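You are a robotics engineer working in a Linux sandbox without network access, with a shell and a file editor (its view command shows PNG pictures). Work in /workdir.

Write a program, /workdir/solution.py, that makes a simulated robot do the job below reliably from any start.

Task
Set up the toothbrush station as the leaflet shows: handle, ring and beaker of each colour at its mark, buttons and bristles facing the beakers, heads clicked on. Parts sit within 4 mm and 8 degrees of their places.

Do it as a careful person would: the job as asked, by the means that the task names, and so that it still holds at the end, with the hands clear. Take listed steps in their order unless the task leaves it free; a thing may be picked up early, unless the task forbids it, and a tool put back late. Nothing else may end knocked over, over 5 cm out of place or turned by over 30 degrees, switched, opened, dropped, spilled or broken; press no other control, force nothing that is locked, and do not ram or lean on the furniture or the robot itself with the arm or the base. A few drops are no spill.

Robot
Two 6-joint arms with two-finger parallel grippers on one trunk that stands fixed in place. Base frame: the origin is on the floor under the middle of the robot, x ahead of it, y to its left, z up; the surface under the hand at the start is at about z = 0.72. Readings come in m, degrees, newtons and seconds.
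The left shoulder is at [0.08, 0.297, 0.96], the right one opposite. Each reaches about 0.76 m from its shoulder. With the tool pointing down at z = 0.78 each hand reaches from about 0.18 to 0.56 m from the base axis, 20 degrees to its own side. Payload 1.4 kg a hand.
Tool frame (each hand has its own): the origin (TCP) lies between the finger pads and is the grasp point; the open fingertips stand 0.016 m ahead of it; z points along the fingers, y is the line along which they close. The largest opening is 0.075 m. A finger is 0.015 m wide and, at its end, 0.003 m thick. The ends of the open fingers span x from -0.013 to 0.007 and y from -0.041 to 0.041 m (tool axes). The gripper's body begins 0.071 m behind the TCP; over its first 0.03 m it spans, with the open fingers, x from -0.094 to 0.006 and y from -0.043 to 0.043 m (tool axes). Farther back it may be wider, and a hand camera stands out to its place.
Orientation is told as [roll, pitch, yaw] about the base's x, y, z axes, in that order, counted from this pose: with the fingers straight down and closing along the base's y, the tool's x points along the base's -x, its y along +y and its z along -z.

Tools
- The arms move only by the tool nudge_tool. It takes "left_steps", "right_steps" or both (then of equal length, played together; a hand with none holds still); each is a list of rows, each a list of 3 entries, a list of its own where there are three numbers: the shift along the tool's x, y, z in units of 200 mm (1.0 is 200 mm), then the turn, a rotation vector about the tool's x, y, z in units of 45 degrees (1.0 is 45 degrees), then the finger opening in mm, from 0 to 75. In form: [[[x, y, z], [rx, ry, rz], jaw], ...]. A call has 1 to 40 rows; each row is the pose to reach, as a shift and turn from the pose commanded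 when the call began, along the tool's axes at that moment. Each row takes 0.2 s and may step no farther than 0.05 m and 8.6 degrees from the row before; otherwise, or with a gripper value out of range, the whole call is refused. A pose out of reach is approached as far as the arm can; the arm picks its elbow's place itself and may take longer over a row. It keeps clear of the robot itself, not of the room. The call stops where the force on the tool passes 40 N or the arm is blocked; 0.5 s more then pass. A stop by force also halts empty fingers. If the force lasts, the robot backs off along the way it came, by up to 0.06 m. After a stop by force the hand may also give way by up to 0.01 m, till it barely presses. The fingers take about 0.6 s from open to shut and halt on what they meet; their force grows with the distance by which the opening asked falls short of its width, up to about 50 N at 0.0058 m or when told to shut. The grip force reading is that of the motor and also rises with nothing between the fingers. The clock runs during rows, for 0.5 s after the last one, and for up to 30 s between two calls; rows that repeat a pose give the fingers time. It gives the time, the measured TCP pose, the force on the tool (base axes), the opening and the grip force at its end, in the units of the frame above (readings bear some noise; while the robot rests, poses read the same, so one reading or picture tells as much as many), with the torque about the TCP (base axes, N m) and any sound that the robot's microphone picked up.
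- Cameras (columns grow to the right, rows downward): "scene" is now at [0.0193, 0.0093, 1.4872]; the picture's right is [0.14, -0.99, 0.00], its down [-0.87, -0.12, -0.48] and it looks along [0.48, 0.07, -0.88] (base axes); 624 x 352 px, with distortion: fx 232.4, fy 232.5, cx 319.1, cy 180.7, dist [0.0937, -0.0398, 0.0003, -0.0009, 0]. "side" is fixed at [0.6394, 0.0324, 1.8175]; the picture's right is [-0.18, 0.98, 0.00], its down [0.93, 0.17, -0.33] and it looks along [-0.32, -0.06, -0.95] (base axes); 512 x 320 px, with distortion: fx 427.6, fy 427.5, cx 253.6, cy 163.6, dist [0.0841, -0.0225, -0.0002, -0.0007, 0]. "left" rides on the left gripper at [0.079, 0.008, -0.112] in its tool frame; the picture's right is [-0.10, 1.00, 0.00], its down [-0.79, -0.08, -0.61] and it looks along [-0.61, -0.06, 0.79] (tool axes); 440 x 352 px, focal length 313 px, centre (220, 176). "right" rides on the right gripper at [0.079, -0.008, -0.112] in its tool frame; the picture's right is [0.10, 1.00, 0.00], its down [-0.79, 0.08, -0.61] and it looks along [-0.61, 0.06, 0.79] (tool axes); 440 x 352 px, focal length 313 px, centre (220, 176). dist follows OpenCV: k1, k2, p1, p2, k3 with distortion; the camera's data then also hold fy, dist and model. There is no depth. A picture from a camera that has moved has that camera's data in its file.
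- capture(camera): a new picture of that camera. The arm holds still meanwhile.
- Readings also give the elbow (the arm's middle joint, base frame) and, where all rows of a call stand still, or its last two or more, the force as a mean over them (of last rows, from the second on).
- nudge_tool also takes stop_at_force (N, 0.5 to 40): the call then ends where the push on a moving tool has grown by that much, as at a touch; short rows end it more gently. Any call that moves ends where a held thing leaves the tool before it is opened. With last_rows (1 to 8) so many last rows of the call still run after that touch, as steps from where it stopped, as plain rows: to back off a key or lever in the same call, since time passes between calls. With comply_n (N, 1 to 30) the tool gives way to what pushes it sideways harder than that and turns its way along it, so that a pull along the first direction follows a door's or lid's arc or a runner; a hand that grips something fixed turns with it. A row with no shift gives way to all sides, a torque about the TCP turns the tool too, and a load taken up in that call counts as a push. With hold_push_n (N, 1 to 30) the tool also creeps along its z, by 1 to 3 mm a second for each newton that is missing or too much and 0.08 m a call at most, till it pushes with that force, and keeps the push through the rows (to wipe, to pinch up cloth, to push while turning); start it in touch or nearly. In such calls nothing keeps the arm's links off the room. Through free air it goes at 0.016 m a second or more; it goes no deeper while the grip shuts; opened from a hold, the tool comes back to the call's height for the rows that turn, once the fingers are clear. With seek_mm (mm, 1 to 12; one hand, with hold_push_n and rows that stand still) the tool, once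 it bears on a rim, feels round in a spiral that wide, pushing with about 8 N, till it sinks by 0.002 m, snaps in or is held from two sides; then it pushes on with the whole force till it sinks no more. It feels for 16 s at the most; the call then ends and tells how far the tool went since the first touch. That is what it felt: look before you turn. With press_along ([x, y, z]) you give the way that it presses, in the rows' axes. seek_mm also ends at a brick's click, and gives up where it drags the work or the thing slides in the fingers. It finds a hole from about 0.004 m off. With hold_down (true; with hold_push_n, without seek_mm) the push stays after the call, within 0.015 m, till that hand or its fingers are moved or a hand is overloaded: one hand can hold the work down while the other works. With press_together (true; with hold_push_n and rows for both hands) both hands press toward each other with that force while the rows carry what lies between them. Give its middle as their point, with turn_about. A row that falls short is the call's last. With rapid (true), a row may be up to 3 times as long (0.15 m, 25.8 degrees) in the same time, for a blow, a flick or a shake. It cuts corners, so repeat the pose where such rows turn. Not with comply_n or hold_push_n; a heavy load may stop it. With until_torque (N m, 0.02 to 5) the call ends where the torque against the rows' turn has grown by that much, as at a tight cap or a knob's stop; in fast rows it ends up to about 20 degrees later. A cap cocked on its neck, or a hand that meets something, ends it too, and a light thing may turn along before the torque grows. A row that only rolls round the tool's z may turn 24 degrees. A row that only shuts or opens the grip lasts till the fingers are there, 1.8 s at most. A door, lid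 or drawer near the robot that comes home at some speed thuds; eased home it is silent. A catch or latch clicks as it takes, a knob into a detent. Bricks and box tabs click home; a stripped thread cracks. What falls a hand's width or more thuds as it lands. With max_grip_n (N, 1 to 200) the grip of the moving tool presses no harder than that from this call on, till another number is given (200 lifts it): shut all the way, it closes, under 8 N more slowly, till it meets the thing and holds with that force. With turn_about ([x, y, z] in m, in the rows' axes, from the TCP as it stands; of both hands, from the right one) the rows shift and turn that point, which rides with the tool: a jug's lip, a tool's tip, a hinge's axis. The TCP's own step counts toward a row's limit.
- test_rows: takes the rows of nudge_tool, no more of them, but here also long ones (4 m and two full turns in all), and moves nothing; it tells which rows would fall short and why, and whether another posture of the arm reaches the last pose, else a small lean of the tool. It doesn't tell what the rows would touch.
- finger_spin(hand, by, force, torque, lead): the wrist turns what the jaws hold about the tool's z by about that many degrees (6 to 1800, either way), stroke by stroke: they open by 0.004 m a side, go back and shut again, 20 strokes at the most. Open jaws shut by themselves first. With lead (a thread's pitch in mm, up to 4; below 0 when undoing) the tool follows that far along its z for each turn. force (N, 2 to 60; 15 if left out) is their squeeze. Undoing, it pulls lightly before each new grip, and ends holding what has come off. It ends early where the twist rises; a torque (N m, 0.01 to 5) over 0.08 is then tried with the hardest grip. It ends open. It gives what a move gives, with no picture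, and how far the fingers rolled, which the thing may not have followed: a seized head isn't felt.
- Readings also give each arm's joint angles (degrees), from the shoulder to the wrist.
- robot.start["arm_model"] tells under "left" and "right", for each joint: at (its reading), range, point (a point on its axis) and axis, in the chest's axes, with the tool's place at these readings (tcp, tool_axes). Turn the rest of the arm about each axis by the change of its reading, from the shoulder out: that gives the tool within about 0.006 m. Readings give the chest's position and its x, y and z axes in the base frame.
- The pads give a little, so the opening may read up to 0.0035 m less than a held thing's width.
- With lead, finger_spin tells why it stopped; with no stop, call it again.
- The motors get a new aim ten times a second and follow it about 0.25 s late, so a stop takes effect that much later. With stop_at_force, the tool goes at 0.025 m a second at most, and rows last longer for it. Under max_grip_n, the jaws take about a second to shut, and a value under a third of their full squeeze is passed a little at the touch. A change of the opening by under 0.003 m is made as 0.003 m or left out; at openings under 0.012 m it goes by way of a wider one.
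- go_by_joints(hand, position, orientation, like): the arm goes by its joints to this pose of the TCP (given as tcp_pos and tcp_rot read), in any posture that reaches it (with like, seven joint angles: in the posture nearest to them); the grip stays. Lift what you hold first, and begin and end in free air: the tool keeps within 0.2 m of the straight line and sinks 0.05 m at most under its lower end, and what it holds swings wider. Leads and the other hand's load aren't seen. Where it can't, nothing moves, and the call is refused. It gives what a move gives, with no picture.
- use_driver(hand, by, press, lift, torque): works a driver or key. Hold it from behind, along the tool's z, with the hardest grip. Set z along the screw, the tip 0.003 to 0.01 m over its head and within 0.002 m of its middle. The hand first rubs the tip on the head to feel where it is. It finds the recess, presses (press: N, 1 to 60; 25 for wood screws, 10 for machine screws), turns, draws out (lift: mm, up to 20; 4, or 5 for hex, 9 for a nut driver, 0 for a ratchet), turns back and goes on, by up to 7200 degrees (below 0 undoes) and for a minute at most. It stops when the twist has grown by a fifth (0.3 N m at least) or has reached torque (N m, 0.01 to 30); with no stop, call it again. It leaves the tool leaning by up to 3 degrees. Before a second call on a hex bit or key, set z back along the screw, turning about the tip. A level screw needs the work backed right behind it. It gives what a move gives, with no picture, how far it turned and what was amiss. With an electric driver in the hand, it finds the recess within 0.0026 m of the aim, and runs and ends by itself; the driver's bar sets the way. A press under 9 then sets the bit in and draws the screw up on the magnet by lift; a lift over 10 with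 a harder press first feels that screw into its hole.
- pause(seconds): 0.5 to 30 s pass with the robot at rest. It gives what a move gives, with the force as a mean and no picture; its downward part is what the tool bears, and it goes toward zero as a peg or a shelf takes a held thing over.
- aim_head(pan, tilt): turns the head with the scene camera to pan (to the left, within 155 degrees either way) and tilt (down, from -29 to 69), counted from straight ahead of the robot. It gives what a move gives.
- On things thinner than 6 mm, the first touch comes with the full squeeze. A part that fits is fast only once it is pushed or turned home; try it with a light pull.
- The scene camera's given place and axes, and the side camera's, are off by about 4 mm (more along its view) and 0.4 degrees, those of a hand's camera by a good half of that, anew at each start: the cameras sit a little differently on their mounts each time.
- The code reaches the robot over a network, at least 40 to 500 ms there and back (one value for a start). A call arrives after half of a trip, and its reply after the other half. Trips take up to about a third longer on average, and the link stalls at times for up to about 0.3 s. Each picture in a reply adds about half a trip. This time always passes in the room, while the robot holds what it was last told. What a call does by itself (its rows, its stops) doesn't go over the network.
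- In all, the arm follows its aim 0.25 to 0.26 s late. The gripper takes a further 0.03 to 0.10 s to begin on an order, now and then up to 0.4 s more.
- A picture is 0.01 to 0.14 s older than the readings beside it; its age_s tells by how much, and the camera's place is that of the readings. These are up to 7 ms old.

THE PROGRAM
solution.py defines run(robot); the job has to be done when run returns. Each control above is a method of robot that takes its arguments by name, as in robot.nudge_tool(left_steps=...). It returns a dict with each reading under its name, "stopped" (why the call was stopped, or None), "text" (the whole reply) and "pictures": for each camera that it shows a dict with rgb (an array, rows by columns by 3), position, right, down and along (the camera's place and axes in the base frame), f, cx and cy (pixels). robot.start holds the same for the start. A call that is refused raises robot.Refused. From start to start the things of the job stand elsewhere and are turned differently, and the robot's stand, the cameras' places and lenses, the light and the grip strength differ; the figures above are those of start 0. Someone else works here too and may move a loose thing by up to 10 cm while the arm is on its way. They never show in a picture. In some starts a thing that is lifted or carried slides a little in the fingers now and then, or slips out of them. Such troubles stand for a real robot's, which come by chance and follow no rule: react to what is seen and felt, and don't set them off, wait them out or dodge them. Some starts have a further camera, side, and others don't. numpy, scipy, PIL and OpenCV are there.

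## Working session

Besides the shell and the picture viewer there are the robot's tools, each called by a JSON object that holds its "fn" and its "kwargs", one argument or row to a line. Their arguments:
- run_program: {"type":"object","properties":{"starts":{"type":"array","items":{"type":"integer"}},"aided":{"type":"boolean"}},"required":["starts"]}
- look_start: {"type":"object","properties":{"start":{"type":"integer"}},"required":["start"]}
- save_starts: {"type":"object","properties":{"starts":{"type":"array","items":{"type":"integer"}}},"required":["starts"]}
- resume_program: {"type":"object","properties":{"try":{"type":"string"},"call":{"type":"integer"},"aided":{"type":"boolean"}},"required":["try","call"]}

Start 0 reads:
time_s: 0.0
left_tcp_pos: [0.3029, 0.2517, 0.9999]
left_tcp_rot: [-0.2, 0.3, 0.1]
left_contact_force: [-0.9, -0.4, -0.8]
left_torque: [-0.01, -0.03, -0.04]
left_width: 0.075
left_finger_force: 0.1
left_joint angles: [9.5, 4.5, 0.0, 95.5, 80.3, 89.8, 9.5]
left_elbow: [0.0998, 0.2931, 1.2231]
right_tcp_pos: [0.3733, -0.4517, 0.9426]
right_tcp_rot: [-0.7, -0.3, -0.1]
right_contact_force: [0.4, 0.0, -0.3]
right_torque: [-0.02, -0.05, 0.0]
right_width: 0.075
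right_finger_force: 0.0
right_joint angles: [-22.8, 25.6, 0.0, 81.5, 72.3, 90.5, -22.7]
right_elbow: [0.184, -0.352, 1.198]
chest position: [-0.0, -0.0, 0.9599]
chest axes: [[1.0, 0.0004, 0.0], [-0.0004, 1.0, 0.0], [0.0, 0.0, 1.0]]
head pan, tilt: [8.0, 61.1]
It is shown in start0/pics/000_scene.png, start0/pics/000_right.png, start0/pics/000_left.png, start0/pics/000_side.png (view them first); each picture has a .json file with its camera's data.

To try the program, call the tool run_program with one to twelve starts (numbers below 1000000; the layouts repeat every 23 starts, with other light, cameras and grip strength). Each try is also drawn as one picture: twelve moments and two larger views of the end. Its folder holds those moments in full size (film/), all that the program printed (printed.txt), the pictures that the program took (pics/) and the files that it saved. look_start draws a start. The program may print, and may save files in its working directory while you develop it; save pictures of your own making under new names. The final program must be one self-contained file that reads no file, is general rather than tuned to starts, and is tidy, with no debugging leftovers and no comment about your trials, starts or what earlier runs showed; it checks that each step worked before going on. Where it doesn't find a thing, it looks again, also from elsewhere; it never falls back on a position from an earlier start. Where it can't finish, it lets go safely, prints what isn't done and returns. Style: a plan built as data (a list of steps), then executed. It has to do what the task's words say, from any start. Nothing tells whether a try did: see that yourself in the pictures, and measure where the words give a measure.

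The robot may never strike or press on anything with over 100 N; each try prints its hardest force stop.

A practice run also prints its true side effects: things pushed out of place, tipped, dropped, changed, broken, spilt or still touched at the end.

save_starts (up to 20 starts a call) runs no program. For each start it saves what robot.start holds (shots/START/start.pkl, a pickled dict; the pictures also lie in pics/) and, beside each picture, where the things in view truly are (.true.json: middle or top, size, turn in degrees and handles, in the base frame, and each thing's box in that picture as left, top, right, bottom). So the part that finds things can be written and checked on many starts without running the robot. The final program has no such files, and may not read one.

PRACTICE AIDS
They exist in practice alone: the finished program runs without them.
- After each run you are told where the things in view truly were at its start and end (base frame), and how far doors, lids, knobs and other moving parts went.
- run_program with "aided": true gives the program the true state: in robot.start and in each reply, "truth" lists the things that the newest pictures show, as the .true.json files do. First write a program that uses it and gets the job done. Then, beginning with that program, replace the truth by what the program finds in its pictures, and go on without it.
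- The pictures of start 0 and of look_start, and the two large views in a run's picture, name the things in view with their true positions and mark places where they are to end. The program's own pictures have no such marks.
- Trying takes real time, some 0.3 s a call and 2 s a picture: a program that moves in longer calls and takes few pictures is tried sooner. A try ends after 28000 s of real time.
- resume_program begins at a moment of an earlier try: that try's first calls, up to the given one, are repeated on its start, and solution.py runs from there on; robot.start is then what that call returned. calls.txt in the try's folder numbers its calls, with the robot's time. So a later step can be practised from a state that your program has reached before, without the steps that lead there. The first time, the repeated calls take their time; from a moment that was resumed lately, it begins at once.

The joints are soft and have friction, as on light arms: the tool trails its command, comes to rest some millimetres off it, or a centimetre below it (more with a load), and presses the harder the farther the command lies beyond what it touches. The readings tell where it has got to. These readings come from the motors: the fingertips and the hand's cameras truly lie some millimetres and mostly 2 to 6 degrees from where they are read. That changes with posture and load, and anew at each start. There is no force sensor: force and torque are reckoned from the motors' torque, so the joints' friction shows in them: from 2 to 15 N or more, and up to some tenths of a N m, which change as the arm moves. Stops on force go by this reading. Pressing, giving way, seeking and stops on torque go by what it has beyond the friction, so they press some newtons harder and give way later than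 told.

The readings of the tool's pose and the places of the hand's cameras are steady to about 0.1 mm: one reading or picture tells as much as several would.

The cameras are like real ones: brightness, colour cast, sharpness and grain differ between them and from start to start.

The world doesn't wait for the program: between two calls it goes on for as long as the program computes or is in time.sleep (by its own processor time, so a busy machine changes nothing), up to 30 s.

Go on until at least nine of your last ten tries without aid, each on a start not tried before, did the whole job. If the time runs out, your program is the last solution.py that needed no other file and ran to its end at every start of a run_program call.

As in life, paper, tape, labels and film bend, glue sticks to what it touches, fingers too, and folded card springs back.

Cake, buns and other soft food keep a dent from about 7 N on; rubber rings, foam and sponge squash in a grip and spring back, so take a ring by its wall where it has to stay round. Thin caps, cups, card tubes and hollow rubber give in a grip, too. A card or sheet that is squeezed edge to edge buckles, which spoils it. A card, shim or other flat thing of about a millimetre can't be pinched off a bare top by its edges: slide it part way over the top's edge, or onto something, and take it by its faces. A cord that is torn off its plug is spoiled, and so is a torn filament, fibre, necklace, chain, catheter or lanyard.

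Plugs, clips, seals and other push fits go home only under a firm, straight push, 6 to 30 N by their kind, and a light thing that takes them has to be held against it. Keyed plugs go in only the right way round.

```bash
cd /workdir; ls -laR . | head -60; for f in start0/pics/*.json; do echo $f; cat $f; echo; done; nproc; free -g; python3 -V; pip list 2>/dev/null
```

```text
.:
total 16
drwxr-xr-x  4 agent agent 4096 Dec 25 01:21 .
drwxr-xr-x 22 root  root  4096 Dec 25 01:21 ..
drwxr-xr-x  2 agent agent 4096 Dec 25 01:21 pics
drwxr-xr-x  3 agent agent 4096 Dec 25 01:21 start0

./pics:
total 8
drwxr-xr-x 2 agent agent 4096 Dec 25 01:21 .
drwxr-xr-x 4 agent agent 4096 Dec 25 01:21 ..

./start0:
total 12
drwxr-xr-x 3 agent agent 4096 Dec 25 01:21 .
drwxr-xr-x 4 agent agent 4096 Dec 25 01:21 ..
drwxr-xr-x 2 agent agent 4096 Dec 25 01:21 pics

./start0/pics:
total 1040
drwxr-xr-x 2 agent agent   4096 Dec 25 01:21 .
drwxr-xr-x 3 agent agent   4096 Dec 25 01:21 ..
-rw-r--r-- 1 agent agent    198 Jan  1  1970 000_left.json
-rw-r--r-- 1 agent agent 211688 Jan  1  1970 000_left.png
-rw-r--r-- 1 agent agent    199 Jan  1  1970 000_right.json
-rw-r--r-- 1 agent agent 210830 Jan  1  1970 000_right.png
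-rw-r--r-- 1 agent agent    277 Jan  1  1970 000_scene.json
-rw-r--r-- 1 agent agent 311360 Jan  1  1970 000_scene.png
-rw-r--r-- 1 agent agent    276 Jan  1  1970 000_side.json
-rw-r--r-- 1 agent agent 298817 Jan  1  1970 000_side.png
start0/pics/000_left.json
{"position": [0.2252, 0.2595, 1.112], "right": [0.0955, 0.9954, -0.0036], "down": [0.7901, -0.0736, 0.6086], "along": [0.6055, -0.061, -0.7935], "f": 312.6, "cx": 220.0, "cy": 176.0, "age_s": 0.047}
start0/pics/000_right.json
{"position": [0.2938, -0.4578, 1.0544], "right": [-0.0966, 0.9953, -0.0123], "down": [0.7837, 0.0836, 0.6156], "along": [0.6137, 0.0499, -0.788], "f": 312.6, "cx": 220.0, "cy": 176.0, "age_s": 0.022}
start0/pics/000_scene.json
{"position": [0.0193, 0.0093, 1.4872], "right": [0.1401, -0.9901, 0.0], "down": [-0.8672, -0.1227, -0.4827], "along": [0.4779, 0.0676, -0.8758], "f": 232.4, "cx": 319.1, "cy": 180.7, "fy": 232.5, "dist": [0.0937, -0.0398, 0.0003, -0.0009, 0], "model": "radial", "age_s": 0.055}
start0/pics/000_side.json
{"position": [0.6394, 0.0324, 1.8175], "right": [-0.1785, 0.9839, 0.0], "down": [0.93, 0.1688, -0.3265], "along": [-0.3212, -0.0583, -0.9452], "f": 427.6, "cx": 253.6, "cy": 163.6, "fy": 427.5, "dist": [0.0841, -0.0225, -0.0002, -0.0007, 0], "model": "radial", "age_s": 0.039}
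2
               total        used        free      shared  buff/cache   available
Mem:               3           0           3           0           0           3
Swap:              0           0           0
Python 3.13.15
```

View /workdir/start0/pics/000_scene.png

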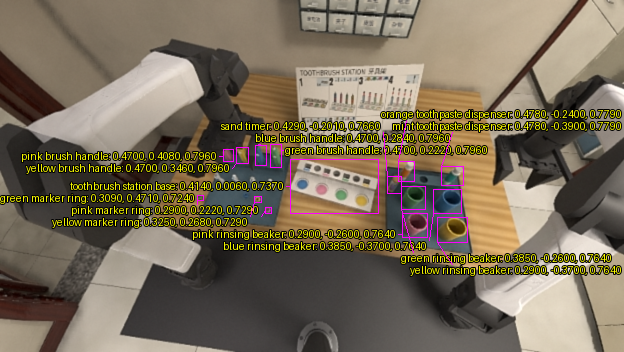

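View /workdir/start0/pics/000_side.png

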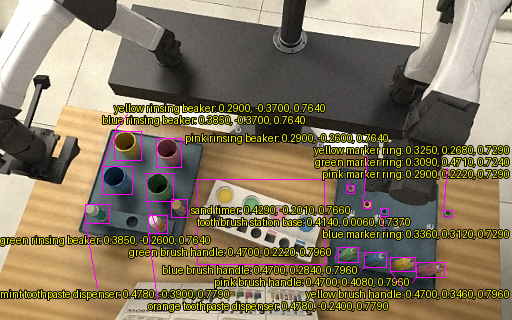

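View /workdir/start0/pics/000_left.png

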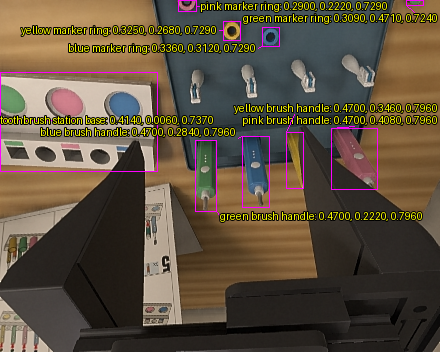

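View /workdir/start0/pics/000_right.png

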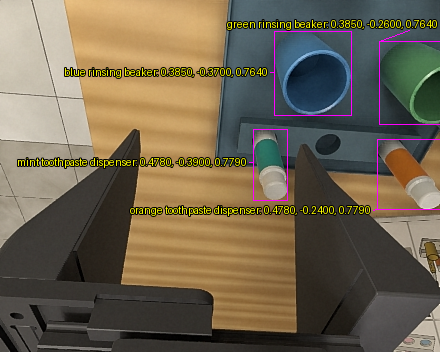

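{"fn": "save_starts", "kwargs": {
  "starts": [0,1,2,3,4,5,6,7,8,9,10,11]
}}

```text
shots/0: start.pkl, pics/000_scene.true.json, pics/000_right.true.json, pics/000_left.true.json, pics/000_side.true.json
shots/1: start.pkl, pics/000_scene.true.json, pics/000_right.true.json, pics/000_left.true.json, pics/000_side.true.json
shots/2: start.pkl, pics/000_scene.true.json, pics/000_right.true.json, pics/000_left.true.json, pics/000_side.true.json
shots/3: start.pkl, pics/000_scene.true.json, pics/000_right.true.json, pics/000_left.true.json, pics/000_side.true.json
shots/4: start.pkl, pics/000_scene.true.json, pics/000_right.true.json, pics/000_left.true.json, pics/000_side.true.json
shots/5: start.pkl, pics/000_scene.true.json, pics/000_right.true.json, pics/000_left.true.json, pics/000_side.true.json
shots/6: start.pkl, pics/000_scene.true.json, pics/000_right.true.json, pics/000_left.true.json, pics/000_side.true.json
shots/7: start.pkl, pics/000_scene.true.json, pics/000_right.true.json, pics/000_left.true.json, pics/000_side.true.json
shots/8: start.pkl, pics/000_scene.true.json, pics/000_right.true.json, pics/000_left.true.json, pics/000_side.true.json
shots/9: start.pkl, pics/000_scene.true.json, pics/000_right.true.json, pics/000_left.true.json, pics/000_side.true.json
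shots/10: start.pkl, pics/000_scene.true.json, pics/000_right.true.json, pics/000_left.true.json, pics/000_side.true.json
shots/11: start.pkl, pics/000_scene.true.json, pics/000_right.true.json, pics/000_left.true.json, pics/000_side.true.json
```

{"fn": "look_start", "kwargs": {
  "start": 1
}}

```text
time_s: 0.0
left_tcp_pos: [0.3526, 0.2983, 0.9449]
left_tcp_rot: [-0.4, 0.3, 0.1]
left_contact_force: [-0.5, -0.5, 0.4]
left_torque: [0.0, -0.01, 0.0]
left_width: 0.075
left_finger_force: 0.1
left_joint angles: [0.1, 14.8, 0.0, 95.9, 69.6, 89.6, 0.2]
left_elbow: [0.147, 0.2998, 1.2151]
right_tcp_pos: [0.3733, -0.452, 0.9417]
right_tcp_rot: [-0.7, -0.2, -0.1]
right_contact_force: [-0.1, 0.7, 0.6]
right_torque: [-0.01, 0.0, 0.02]
right_width: 0.075
right_finger_force: 0.1
right_joint angles: [-22.8, 25.7, 0.0, 81.6, 72.2, 90.6, -22.8]
right_elbow: [0.1839, -0.3521, 1.198]
chest position: [-0.0, 0.0, 0.96]
chest axes: [[1.0, 0.0004, 0.0], [-0.0004, 1.0, 0.0], [0.0, 0.0, 1.0]]
head pan, tilt: [-0.6, 59.2]
pictures: runs/002_start1/pics/000_scene.png, runs/002_start1/pics/000_right.png, runs/002_start1/pics/000_left.png, runs/002_start1/pics/000_side.png
```

```bash
cd /workdir; ls shots/0 shots/0/pics; cat shots/0/pics/000_scene.true.json; echo; cat shots/0/pics/000_left.true.json; python3 -c "
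import pickle
d=pickle.load(open('shots/0/start.pkl','rb'))
for k,v in d.items():
    if k=='pictures':
        for c,p in v.items(): print(c,{a:(b if a!='rgb' else b.shape) for a,b in p.items()})
    else: print(k,repr(v))
"; python3 -c "import cv2, scipy, numpy; print(cv2.__version__, scipy.__version__, numpy.__version__)"; python3 -c "import matplotlib"; python3 -c "import torch"; python3 -c "import sklearn"; which gcc g++
```

```text
shots/0:
pics
start.pkl

shots/0/pics:
000_left.json
000_left.png
000_left.true.json
000_right.json
000_right.png
000_right.true.json
000_scene.json
000_scene.png
000_scene.true.json
000_side.json
000_side.png
000_side.true.json
{"time_s": 0.0, "things": [{"name": "toothbrush station base", "centre": [0.414, 0.006, 0.737], "size": [0.296, 0.124, 0.034], "yaw": -100.0, "tilt": 0, "foot_top_z": [0.72, 0.754], "box": [290, 159, 378, 213]}, {"name": "blue brush handle", "centre": [0.47, 0.284, 0.796], "size": [0.024, 0.02, 0.143], "yaw": -90.0, "tilt": 0, "foot_top_z": [0.725, 0.868], "box": [255, 145, 266, 165]}, {"name": "blue marker ring", "centre": [0.336, 0.312, 0.729], "size": [0.019, 0.019, 0.008], "yaw": 57.0, "tilt": 0, "foot_top_z": [0.725, 0.733]}, {"name": "pink brush handle", "centre": [0.47, 0.408, 0.796], "size": [0.024, 0.02, 0.143], "yaw": -90.0, "tilt": 0, "foot_top_z": [0.725, 0.868], "box": [223, 149, 233, 161]}, {"name": "pink marker ring", "centre": [0.29, 0.222, 0.729], "size": [0.019, 0.019, 0.008], "yaw": -90.0, "tilt": 0, "foot_top_z": [0.725, 0.733], "box": [265, 207, 271, 213]}, {"name": "green brush handle", "centre": [0.47, 0.222, 0.796], "size": [0.024, 0.02, 0.143], "yaw": -90.0, "tilt": 0, "foot_top_z": [0.725, 0.868], "box": [270, 144, 281, 167]}, {"name": "green marker ring", "centre": [0.309, 0.471, 0.724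], "size": [0.019, 0.019, 0.008], "yaw": -50.0, "tilt": 0, "foot_top_z": [0.72, 0.728], "box": [197, 195, 203, 200]}, {"name": "yellow brush handle", "centre": [0.47, 0.346, 0.796], "size": [0.024, 0.02, 0.143], "yaw": -90.0, "tilt": 0, "foot_top_z": [0.725, 0.868], "box": [236, 147, 248, 163]}, {"name": "yellow marker ring", "centre": [0.325, 0.268, 0.729], "size": [0.019, 0.019, 0.008], "yaw": 18.0, "tilt": 0, "foot_top_z": [0.725, 0.733], "box": [254, 196, 261, 202]}, {"name": "blue rinsing beaker", "centre": [0.385, -0.37, 0.764], "size": [0.055, 0.052, 0.078], "yaw": -90.0, "tilt": 0, "foot_top_z": [0.725, 0.803], "box": [433, 189, 461, 213]}, {"name": "pink rinsing beaker", "centre": [0.29, -0.26, 0.764], "size": [0.055, 0.052, 0.078], "yaw": -90.0, "tilt": 0, "foot_top_z": [0.725, 0.803], "box": [402, 213, 427, 237]}, {"name": "green rinsing beaker", "centre": [0.385, -0.26, 0.764], "size": [0.055, 0.052, 0.078], "yaw": -90.0, "tilt": 0, "foot_top_z": [0.725, 0.803], "box": [401, 186, 425, 209]}, {"name": "yellow rinsing beaker", "centre": [0.29, -0.37, 0.764], "size": [0.055, 0.052, 0.078], "yaw": -90.0, "tilt": 0, "foot_top_z": [0.725, 0.803], "box": [437, 217, 467, 242]}, {"name": "mint toothpaste dispenser", "centre": [0.478, -0.39, 0.779], "size": [0.026, 0.026, 0.108], "yaw": -90.0, "tilt": 0, "foot_top_z": [0.725, 0.833], "box": [441, 166, 463, 185]}, {"name": "sand timer", "centre": [0.429, -0.201, 0.766], "size": [0.026, 0.026, 0.082], "yaw": -154.0, "tilt": 0, "foot_top_z": [0.725, 0.807], "box": [387, 176, 401, 193]}, {"name": "orange toothpaste dispenser", "centre": [0.478, -0.24, 0.779], "size": [0.026, 0.026, 0.108], "yaw": -90.0, "tilt": 0, "foot_top_z": [0.725, 0.833], "box": [398, 161, 414, 181]}]}
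{"time_s": 0.0, "things": [{"name": "toothbrush station base", "centre": [0.414, 0.006, 0.737], "size": [0.296, 0.124, 0.034], "yaw": -100.0, "tilt": 0, "foot_top_z": [0.72, 0.754], "box": [0, 72, 157, 171]}, {"name": "blue brush handle", "centre": [0.47, 0.284, 0.796], "size": [0.024, 0.02, 0.143], "yaw": -90.0, "tilt": 0, "foot_top_z": [0.725, 0.868], "box": [242, 136, 269, 207]}, {"name": "blue marker ring", "centre": [0.336, 0.312, 0.729], "size": [0.019, 0.019, 0.008], "yaw": 57.0, "tilt": 0, "foot_top_z": [0.725, 0.733], "box": [262, 27, 279, 46]}, {"name": "pink brush handle", "centre": [0.47, 0.408, 0.796], "size": [0.024, 0.02, 0.143], "yaw": -90.0, "tilt": 0, "foot_top_z": [0.725, 0.868], "box": [331, 128, 377, 189]}, {"name": "pink marker ring", "centre": [0.29, 0.222, 0.729], "size": [0.019, 0.019, 0.008], "yaw": -90.0, "tilt": 0, "foot_top_z": [0.725, 0.733], "box": [178, 0, 196, 11]}, {"name": "green brush handle", "centre": [0.47, 0.222, 0.796], "size": [0.024, 0.02, 0.143], "yaw": -90.0, "tilt": 0, "foot_top_z": [0.725, 0.868], "box": [195, 140, 216, 211]}, {"name": "green marker ring", "centre": [0.309, 0.471, 0.724], "size": [0.019, 0.019, 0.008], "yaw": -50.0, "tilt": 0, "foot_top_z": [0.72, 0.728], "box": [406, 0, 423, 5]}, {"name": "yellow brush handle", "centre": [0.47, 0.346, 0.796], "size": [0.024, 0.02, 0.143], "yaw": -90.0, "tilt": 0, "foot_top_z": [0.725, 0.868], "box": [286, 132, 303, 188]}, {"name": "yellow marker ring", "centre": [0.325, 0.268, 0.729], "size": [0.019, 0.019, 0.008], "yaw": 18.0, "tilt": 0, "foot_top_z": [0.725, 0.733], "box": [223, 21, 240, 40]}, {"name": "blue rinsing beaker", "centre": [0.385, -0.37, 0.764], "size": [0.055, 0.052, 0.078], "yaw": -90.0, "tilt": 0, "foot_top_z": [0.725, 0.803]}, {"name": "pink rinsing beaker",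 "centre": [0.29, -0.26, 0.764], "size": [0.055, 0.052, 0.078], "yaw": -90.0, "tilt": 0, "foot_top_z": [0.725, 0.803]}, {"name": "green rinsing beaker", "centre": [0.385, -0.26, 0.764], "size": [0.055, 0.052, 0.078], "yaw": -90.0, "tilt": 0, "foot_top_z": [0.725, 0.803]}, {"name": "yellow rinsing beaker", "centre": [0.29, -0.37, 0.764], "size": [0.055, 0.052, 0.078], "yaw": -90.0, "tilt": 0, "foot_top_z": [0.725, 0.803]}, {"name": "mint toothpaste dispenser", "centre": [0.478, -0.39, 0.779], "size": [0.026, 0.026, 0.108], "yaw": -90.0, "tilt": 0, "foot_top_z": [0.725, 0.833]}, {"name": "sand timer", "centre": [0.429, -0.201, 0.766], "size": [0.026, 0.026, 0.082], "yaw": -154.0, "tilt": 0, "foot_top_z": [0.725, 0.807]}, {"name": "orange toothpaste dispenser", "centre": [0.478, -0.24, 0.779], "size": [0.026, 0.026, 0.108], "yaw": -90.0, "tilt": 0, "foot_top_z": [0.725, 0.833]}]}stopped None
text 'time_s: 0.0\nleft_tcp_pos: [0.3029, 0.2517, 0.9999]\nleft_tcp_rot: [-0.2, 0.3, 0.1]\nleft_contact_force: [-0.9, -0.4, -0.8]\nleft_torque: [-0.01, -0.03, -0.04]\nleft_width: 0.075\nleft_finger_force: 0.1\nleft_joint angles: [9.5, 4.5, 0.0, 95.5, 80.3, 89.8, 9.5]\nleft_elbow: [0.0998, 0.2931, 1.2231]\nright_tcp_pos: [0.3733, -0.4517, 0.9426]\nright_tcp_rot: [-0.7, -0.3, -0.1]\nright_contact_force: [0.4, 0.0, -0.3]\nright_torque: [-0.02, -0.05, 0.0]\nright_width: 0.075\nright_finger_force: 0.0\nright_joint angles: [-22.8, 25.6, 0.0, 81.5, 72.3, 90.5, -22.7]\nright_elbow: [0.184, -0.352, 1.198]\nchest position: [-0.0, -0.0, 0.9599]\nchest axes: [[1.0, 0.0004, 0.0], [-0.0004, 1.0, 0.0], [0.0, 0.0, 1.0]]\nhead pan, tilt: [8.0, 61.1]'
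time_s 0.0
left_tcp_pos [0.3029, 0.2517, 0.9999]
left_tcp_rot [-0.2, 0.3, 0.1]
left_contact_force [-0.9, -0.4, -0.8]
left_torque [-0.01, -0.03, -0.04]
left_width 0.075
left_finger_force 0.1
left_joint angles [9.5, 4.5, 0.0, 95.5, 80.3, 89.8, 9.5]
left_elbow [0.0998, 0.2931, 1.2231]
right_tcp_pos [0.3733, -0.4517, 0.9426]
right_tcp_rot [-0.7, -0.3, -0.1]
right_contact_force [0.4, 0.0, -0.3]
right_torque [-0.02, -0.05, 0.0]
right_width 0.075
right_finger_force 0.0
right_joint angles [-22.8, 25.6, 0.0, 81.5, 72.3, 90.5, -22.7]
right_elbow [0.184, -0.352, 1.198]
chest position [-0.0, -0.0, 0.9599]
chest axes [[1.0, 0.0004, 0.0], [-0.0004, 1.0, 0.0], [0.0, 0.0, 1.0]]
head pan, tilt [8.0, 61.1]
scene {'position': array([0.0193, 0.0093, 1.4872]), 'right': array([ 0.1401, -0.9901,  0.    ]), 'down': array([-0.8672, -0.1227, -0.4827]), 'along': array([ 0.4779,  0.0676, -0.8758]), 'f': 232.4, 'cx': 319.1, 'cy': 180.7, 'fy': 232.5, 'dist': array([ 0.0937, -0.0398,  0.0003, -0.0009,  0.    ]), 'model': 'radial', 'age_s': 0.055, 'rgb': (352, 624, 3)}
right {'position': array([ 0.2938, -0.4578,  1.0544]), 'right': array([-0.0966,  0.9953, -0.0123]), 'down': array([0.7837, 0.0836, 0.6156]), 'along': array([ 0.6137,  0.0499, -0.788 ]), 'f': 312.6, 'cx': 220.0, 'cy': 176.0, 'age_s': 0.022, 'rgb': (352, 440, 3)}
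left {'position': array([0.2252, 0.2595, 1.112 ]), 'right': array([ 0.0955,  0.9954, -0.0036]), 'down': array([ 0.7901, -0.0736,  0.6086]), 'along': array([ 0.6055, -0.061 , -0.7935]), 'f': 312.6, 'cx': 220.0, 'cy': 176.0, 'age_s': 0.047, 'rgb': (352, 440, 3)}
side {'position': array([0.6394, 0.0324, 1.8175]), 'right': array([-0.1785,  0.9839,  0.    ]), 'down': array([ 0.93  ,  0.1688, -0.3265]), 'along': array([-0.3212, -0.0583, -0.9452]), 'f': 427.6, 'cx': 253.6, 'cy': 163.6, 'fy': 427.5, 'dist': array([ 0.0841, -0.0225, -0.0002, -0.0007,  0.    ]), 'model': 'radial', 'age_s': 0.039, 'rgb': (320, 512, 3)}
arm_model {'left': {'at': [9.46, 4.5, 0.0, 95.46, 80.33, 89.79, 9.54], 'range': [[-148.0, 173.0], [-88.0, 118.0], [0.0, 0.0], [2.0, 175.0], [-88.0, 88.0], [2.0, 178.0], [-118.0, 118.0]], 'point': [[0.06, 0.3, -0.0409], [0.0797, 0.2967, 0.0], [0.0797, 0.2967, 0.0], [0.1002, 0.2933, 0.2632], [0.3484, 0.2519, 0.2799], [0.387, 0.2455, 0.2057], [0.3478, 0.2519, 0.1706]], 'axis': [[0.0, 0.0, -1.0], [0.1644, 0.9864, 0.0], [0.0, 0.0, 0.0], [0.1644, 0.9864, 0.0], [0.1644, 0.9864, 0.0], [0.9864, -0.1644, -0.0052], [0.0057, 0.0028, 1.0]], 'slides': [False, False, False, False, False, False, False], 'tcp': [0.3031, 0.2515, 0.0399], 'tool_axes': [[-1.0, -0.0014, 0.0057], [-0.0014, 1.0, -0.0028], [-0.0057, -0.0028, -1.0]]}, 'right': {'at': [-22.81, 25.64, 0.0, 81.51, 72.34, 90.51, -22.72], 'range': [[-148.0, 173.0], [-88.0, 118.0], [0.0, 0.0], [2.0, 175.0], [-88.0, 88.0], [2.0, 178.0], [-118.0, 118.0]], 'point': [[0.06, -0.3, -0.0409], [0.0784, -0.3077, 0.0], [0.0784, -0.3077, 0.0], [0.1837, -0.352, 0.238], [0.4158, -0.4496, 0.2231], [0.4529, -0.4652, 0.1494], [0.4166, -0.4503, 0.1138]], 'axis': [[0.0, 0.0, 1.0], [0.3877, 0.9218, 0.0], [0.0, 0.0, 0.0], [0.3877, 0.9218, 0.0], [0.3877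, 0.9218, 0.0], [-0.9218, 0.3876, -0.0089], [0.0047, -0.0117, -0.9999]], 'slides': [False, False, False, False, False, False, False], 'tcp': [0.3732, -0.4518, -0.0174], 'tool_axes': [[-1.0, 0.0015, -0.0047], [0.0016, 0.9999, -0.0117], [0.0047, -0.0117, -0.9999]]}}
4.12.0 1.16.1 2.3.5Traceback (most recent call last):
  File "<string>", line 1, in <module>
    import matplotlib
ModuleNotFoundError: No module named 'matplotlib'
Traceback (most recent call last):
  File "<string>", line 1, in <module>
    import torch
ModuleNotFoundError: No module named 'torch'
Traceback (most recent call last):
  File "<string>", line 1, in <module>
    import sklearn
ModuleNotFoundError: No module named 'sklearn'
which: no gcc in (/usr/local/sbin:/usr/local/bin:/usr/sbin:/usr/bin:/sbin:/bin)
which: no g++ in (/usr/local/sbin:/usr/local/bin:/usr/sbin:/usr/bin:/sbin:/bin)
```

View /workdir/runs/002_start1/pics/000_scene.png

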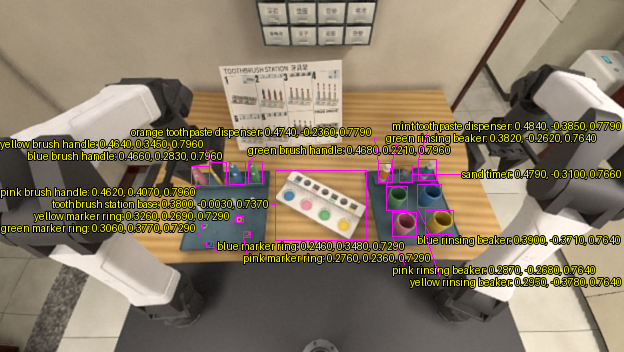

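```bash
cd /workdir; mkdir -p v; cat > view.py <<'E'
import sys, cv2, numpy as np
def up(p, s=3, box=None):
    im=cv2.imread(p)
    if box: im=im[box[1]:box[3],box[0]:box[2]]
    return cv2.resize(im,None,fx=s,fy=s,interpolation=cv2.INTER_CUBIC)
def grid(ims, n):
    h=max(i.shape[0] for i in ims); w=max(i.shape[1] for i in ims)
    rows=(len(ims)+n-1)//n
    G=np.zeros((rows*h,n*w,3),np.uint8)
    for k,i in enumerate(ims):
        G[k//n*h:k//n*h+i.shape[0],k%n*w:k%n*w+i.shape[1]]=i
    return G
if __name__=='__main__':
    # out n scale files...
    out,n,s=sys.argv[1],int(sys.argv[2]),float(sys.argv[3])
    ims=[]
    for f in sys.argv[4:]:
        box=None
        if ':' in f:
            f,b=f.split(':'); box=[int(x) for x in b.split(',')]
        i=up(f,s,box); cv2.putText(i,f.split('/')[-1][:-4],(3,14),0,.5,(0,255,255),1); ims.append(i)
    cv2.imwrite(out,grid(ims,n))
E
python3 view.py v/a.png 1 4 shots/1/pics/000_scene.png:160,40,500,280
python3 view.py v/b.png 2 2 shots/0/pics/000_left.png shots/1/pics/000_left.png shots/2/pics/000_left.png shots/3/pics/000_left.png
python3 - <<'E'
import json,glob
for s in range(12):
    T={}
    for f in glob.glob(f'shots/{s}/pics/*.true.json'):
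        for t in json.load(open(f))['things']: T[t['name']]=t
    print('---',s)
    for k in sorted(T,key=lambda n:n.split()[-1]): print('  ',k,T[k]['centre'],T[k]['yaw'],T[k]['tilt'], T[k]['size'] if s<2 else '') if s<3 or 'base' in k or 'ring' in k or 'timer' in k else None
E
```

```text
--- 0
   toothbrush station base [0.414, 0.006, 0.737] -100.0 0 [0.296, 0.124, 0.034]
   blue rinsing beaker [0.385, -0.37, 0.764] -90.0 0 [0.055, 0.052, 0.078]
   pink rinsing beaker [0.29, -0.26, 0.764] -90.0 0 [0.055, 0.052, 0.078]
   green rinsing beaker [0.385, -0.26, 0.764] -90.0 0 [0.055, 0.052, 0.078]
   yellow rinsing beaker [0.29, -0.37, 0.764] -90.0 0 [0.055, 0.052, 0.078]
   mint toothpaste dispenser [0.478, -0.39, 0.779] -90.0 0 [0.026, 0.026, 0.108]
   orange toothpaste dispenser [0.478, -0.24, 0.779] -90.0 0 [0.026, 0.026, 0.108]
   blue brush handle [0.47, 0.284, 0.796] -90.0 0 [0.024, 0.02, 0.143]
   pink brush handle [0.47, 0.408, 0.796] -90.0 0 [0.024, 0.02, 0.143]
   green brush handle [0.47, 0.222, 0.796] -90.0 0 [0.024, 0.02, 0.143]
   yellow brush handle [0.47, 0.346, 0.796] -90.0 0 [0.024, 0.02, 0.143]
   blue marker ring [0.336, 0.312, 0.729] 57.0 0 [0.019, 0.019, 0.008]
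   pink marker ring [0.29, 0.222, 0.729] -90.0 0 [0.019, 0.019, 0.008]
   green marker ring [0.309, 0.471, 0.724] -50.0 0 [0.019, 0.019, 0.008]
   yellow marker ring [0.325, 0.268, 0.729] 18.0 0 [0.019, 0.019, 0.008]
   sand timer [0.429, -0.201, 0.766] -154.0 0 [0.026, 0.026, 0.082]
--- 1
   toothbrush station base [0.38, -0.003, 0.737] -121.0 0 [0.296, 0.124, 0.034]
   blue rinsing beaker [0.39, -0.371, 0.764] -86.0 0 [0.055, 0.052, 0.078]
   pink rinsing beaker [0.287, -0.268, 0.764] -86.0 0 [0.055, 0.052, 0.078]
   green rinsing beaker [0.382, -0.262, 0.764] -86.0 0 [0.055, 0.052, 0.078]
   yellow rinsing beaker [0.295, -0.378, 0.764] -86.0 0 [0.055, 0.052, 0.078]
   mint toothpaste dispenser [0.484, -0.385, 0.779] -86.0 0 [0.026, 0.026, 0.108]
   orange toothpaste dispenser [0.474, -0.236, 0.779] -86.0 0 [0.026, 0.026, 0.108]
   blue brush handle [0.466, 0.283, 0.796] -88.0 0 [0.024, 0.02, 0.143]
   pink brush handle [0.462, 0.407, 0.796] -88.0 0 [0.024, 0.02, 0.143]
   green brush handle [0.468, 0.221, 0.796] -88.0 0 [0.024, 0.02, 0.143]
   yellow brush handle [0.464, 0.345, 0.796] -88.0 0 [0.024, 0.02, 0.143]
   blue marker ring [0.246, 0.348, 0.729] -158.0 0 [0.019, 0.019, 0.008]
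   pink marker ring [0.276, 0.236, 0.729] 62.0 0 [0.019, 0.019, 0.008]
   green marker ring [0.306, 0.377, 0.729] 146.0 0 [0.019, 0.019, 0.008]
   yellow marker ring [0.326, 0.269, 0.729] 9.0 0 [0.019, 0.019, 0.008]
   sand timer [0.479, -0.31, 0.766] -86.0 0 [0.026, 0.026, 0.082]
--- 2
   toothbrush station base [0.36, -0.054, 0.737] -42.0 0 
   blue rinsing beaker [0.385, -0.42, 0.764] -90.0 0 
   pink rinsing beaker [0.29, -0.31, 0.764] -90.0 0 
   green rinsing beaker [0.385, -0.31, 0.764] -90.0 0 
   yellow rinsing beaker [0.29, -0.42, 0.764] -90.0 0 
   mint toothpaste dispenser [0.478, -0.44, 0.779] -90.0 0 
   orange toothpaste dispenser [0.478, -0.29, 0.779] -90.0 0 
   blue brush handle [0.47, 0.234, 0.796] -90.0 0 
   pink brush handle [0.47, 0.358, 0.796] -90.0 0 
   green brush handle [0.47, 0.172, 0.796] -90.0 0 
   yellow brush handle [0.47, 0.296, 0.796] -90.0 0 
   blue marker ring [0.336, 0.33, 0.729] -155.0 0 
   pink marker ring [0.277, 0.197, 0.729] 61.0 0 
   green marker ring [0.311, 0.377, 0.729] -143.0 0 
   yellow marker ring [0.34, 0.268, 0.729] -13.0 0 
   sand timer [0.478, -0.365, 0.766] -90.0 0 
--- 3
   toothbrush station base [0.532, 0.045, 0.737] 61.0 0 
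   blue marker ring [0.4, 0.42, 0.729] 125.0 0 
   pink marker ring [0.483, 0.262, 0.729] -115.0 0 
   green marker ring [0.491, 0.45, 0.729] 93.0 0 
   yellow marker ring [0.411, 0.328, 0.729] -18.0 0 
   sand timer [0.621, -0.267, 0.766] -92.0 0 
--- 4
   toothbrush station base [0.41, -0.101, 0.737] -139.0 0 
   blue marker ring [0.312, 0.245, 0.729] -132.0 0 
   pink marker ring [0.32, 0.125, 0.729] -172.0 0 
   green marker ring [0.316, 0.309, 0.729] -55.0 0 
   yellow marker ring [0.358, 0.158, 0.729] -54.0 0 
   sand timer [0.528, -0.415, 0.766] -90.0 0 
--- 5
   toothbrush station base [0.541, 0.042, 0.737] -87.0 0 
   blue marker ring [0.438, 0.372, 0.729] 5.0 0 
   pink marker ring [0.416, 0.263, 0.729] -54.0 0 
   green marker ring [0.367, 0.466, 0.729] 47.0 0 
   yellow marker ring [0.364, 0.315, 0.729] 95.0 0 
   sand timer [0.574, -0.261, 0.766] -88.0 0 
--- 6
   toothbrush station base [0.483, -0.061, 0.737] 75.0 0 
   blue marker ring [0.365, 0.325, 0.729] 59.0 0 
   pink marker ring [0.364, 0.195, 0.729] -15.0 0 
   green marker ring [0.349, 0.393, 0.729] -70.0 0 
   yellow marker ring [0.416, 0.251, 0.729] -138.0 0 
   sand timer [0.566, -0.367, 0.766] -90.0 0 
--- 7
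   toothbrush station base [0.522, 0.01, 0.737] 94.0 0 
   blue marker ring [0.435, 0.332, 0.729] 178.0 0 
   pink marker ring [0.36, 0.242, 0.729] 95.0 0 
   green marker ring [0.355, 0.396, 0.729] 22.0 0 
   yellow marker ring [0.347, 0.305, 0.729] 166.0 0 
   sand timer [0.568, -0.313, 0.766] -90.0 0 
--- 8
   toothbrush station base [0.514, 0.111, 0.737] -91.0 0 
   blue marker ring [0.486, 0.467, 0.729] 70.0 0 
   pink marker ring [0.44, 0.322, 0.729] -90.0 0 
   green marker ring [0.484, 0.503, 0.729] -11.0 0 
   yellow marker ring [0.424, 0.362, 0.729] 102.0 0 
   sand timer [0.623, -0.211, 0.766] -87.0 0 
--- 9
   toothbrush station base [0.505, 0.104, 0.737] -100.0 0 
   blue marker ring [0.44, 0.446, 0.729] -90.0 0 
   pink marker ring [0.402, 0.349, 0.729] -89.0 0 
   green marker ring [0.483, 0.485, 0.729] 25.0 0 
   yellow marker ring [0.468, 0.401, 0.729] -70.0 0 
   sand timer [0.628, -0.215, 0.766] -90.0 0 
--- 10
   toothbrush station base [0.438, 0.1, 0.737] -80.0 0 
   blue marker ring [0.328, 0.454, 0.729] -70.0 0 
   pink marker ring [0.297, 0.357, 0.729] 162.0 0 
   green marker ring [0.313, 0.521, 0.729] -13.0 0 
   yellow marker ring [0.382, 0.431, 0.729] -158.0 0 
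   sand timer [0.528, -0.215, 0.766] -90.0 0 
--- 11
   toothbrush station base [0.379, 0.076, 0.737] -173.0 0 
   blue marker ring [0.255, 0.443, 0.729] 149.0 0 
   pink marker ring [0.284, 0.348, 0.729] -81.0 0 
   green marker ring [0.248, 0.512, 0.729] -145.0 0 
   yellow marker ring [0.331, 0.396, 0.729] 49.0 0 
   sand timer [0.471, -0.213, 0.766] -90.0 0 
```

View /workdir/v/a.png

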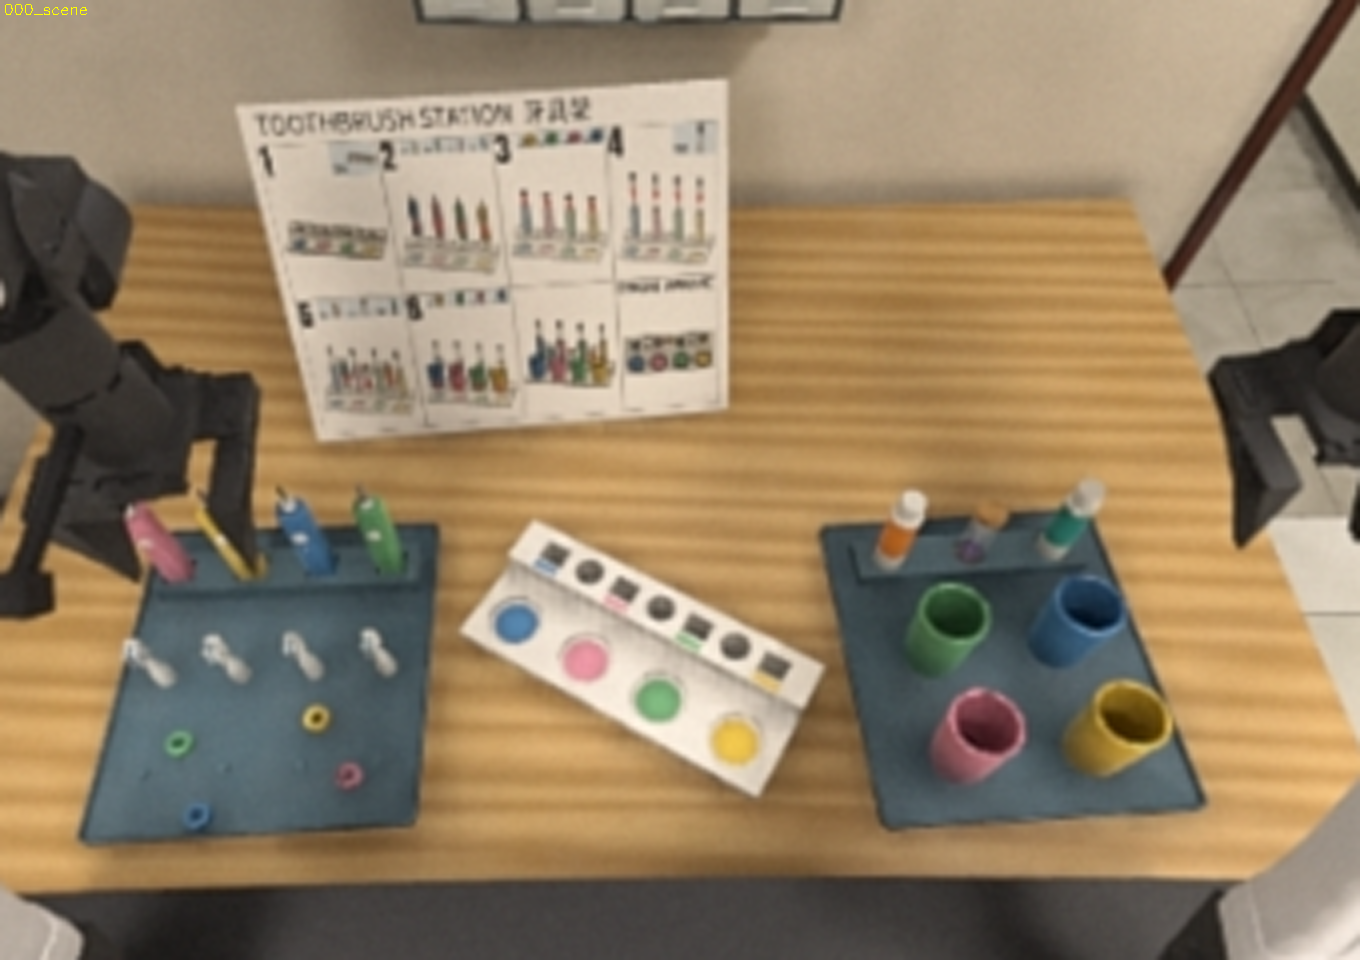

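View /workdir/v/b.png

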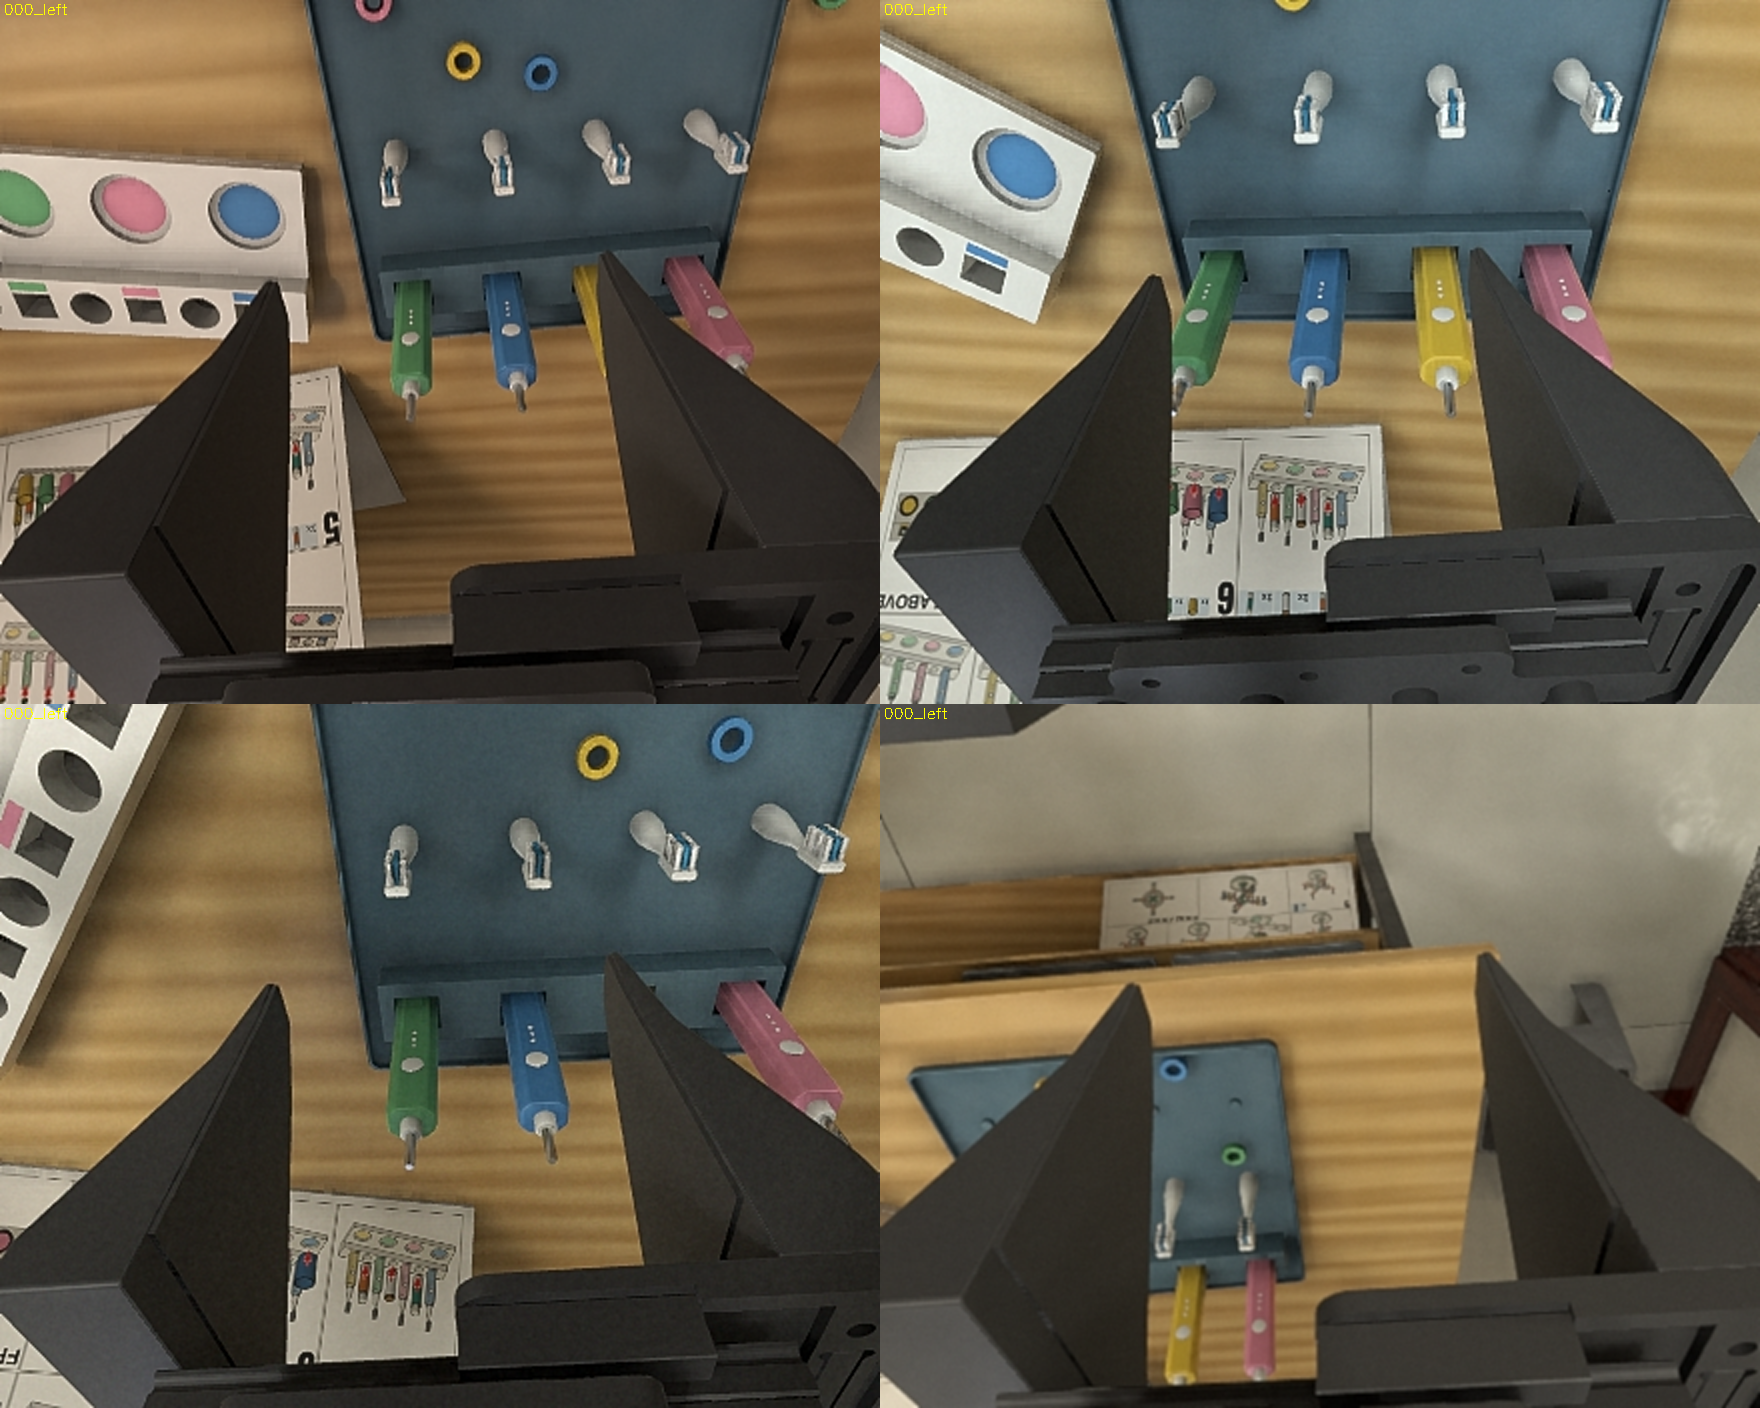

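{"fn": "save_starts", "kwargs": {
  "starts": [12,13,14,15,16,17,18,19,20,21,22]
}}

```text
shots/12: start.pkl, pics/000_scene.true.json, pics/000_right.true.json, pics/000_left.true.json, pics/000_side.true.json
shots/13: start.pkl, pics/000_scene.true.json, pics/000_right.true.json, pics/000_left.true.json, pics/000_side.true.json
shots/14: start.pkl, pics/000_scene.true.json, pics/000_right.true.json, pics/000_left.true.json, pics/000_side.true.json
shots/15: start.pkl, pics/000_scene.true.json, pics/000_right.true.json, pics/000_left.true.json, pics/000_side.true.json
shots/16: start.pkl, pics/000_scene.true.json, pics/000_right.true.json, pics/000_left.true.json, pics/000_side.true.json
shots/17: start.pkl, pics/000_scene.true.json, pics/000_right.true.json, pics/000_left.true.json, pics/000_side.true.json
shots/18: start.pkl, pics/000_scene.true.json, pics/000_right.true.json, pics/000_left.true.json, pics/000_side.true.json
shots/19: start.pkl, pics/000_scene.true.json, pics/000_right.true.json, pics/000_left.true.json, pics/000_side.true.json
shots/20: start.pkl, pics/000_scene.true.json, pics/000_right.true.json, pics/000_left.true.json, pics/000_side.true.json
shots/21: start.pkl, pics/000_scene.true.json, pics/000_right.true.json, pics/000_left.true.json, pics/000_side.true.json
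shots/22: start.pkl, pics/000_scene.true.json, pics/000_right.true.json, pics/000_left.true.json, pics/000_side.true.json
```

```bash
cd /workdir; python3 view.py v/a.png 3 1.05 $(for s in 0 1 2 3 4 5 6 7 8 9 10 11; do echo shots/$s/pics/000_scene.png; done)
```

```text
(no output)
```

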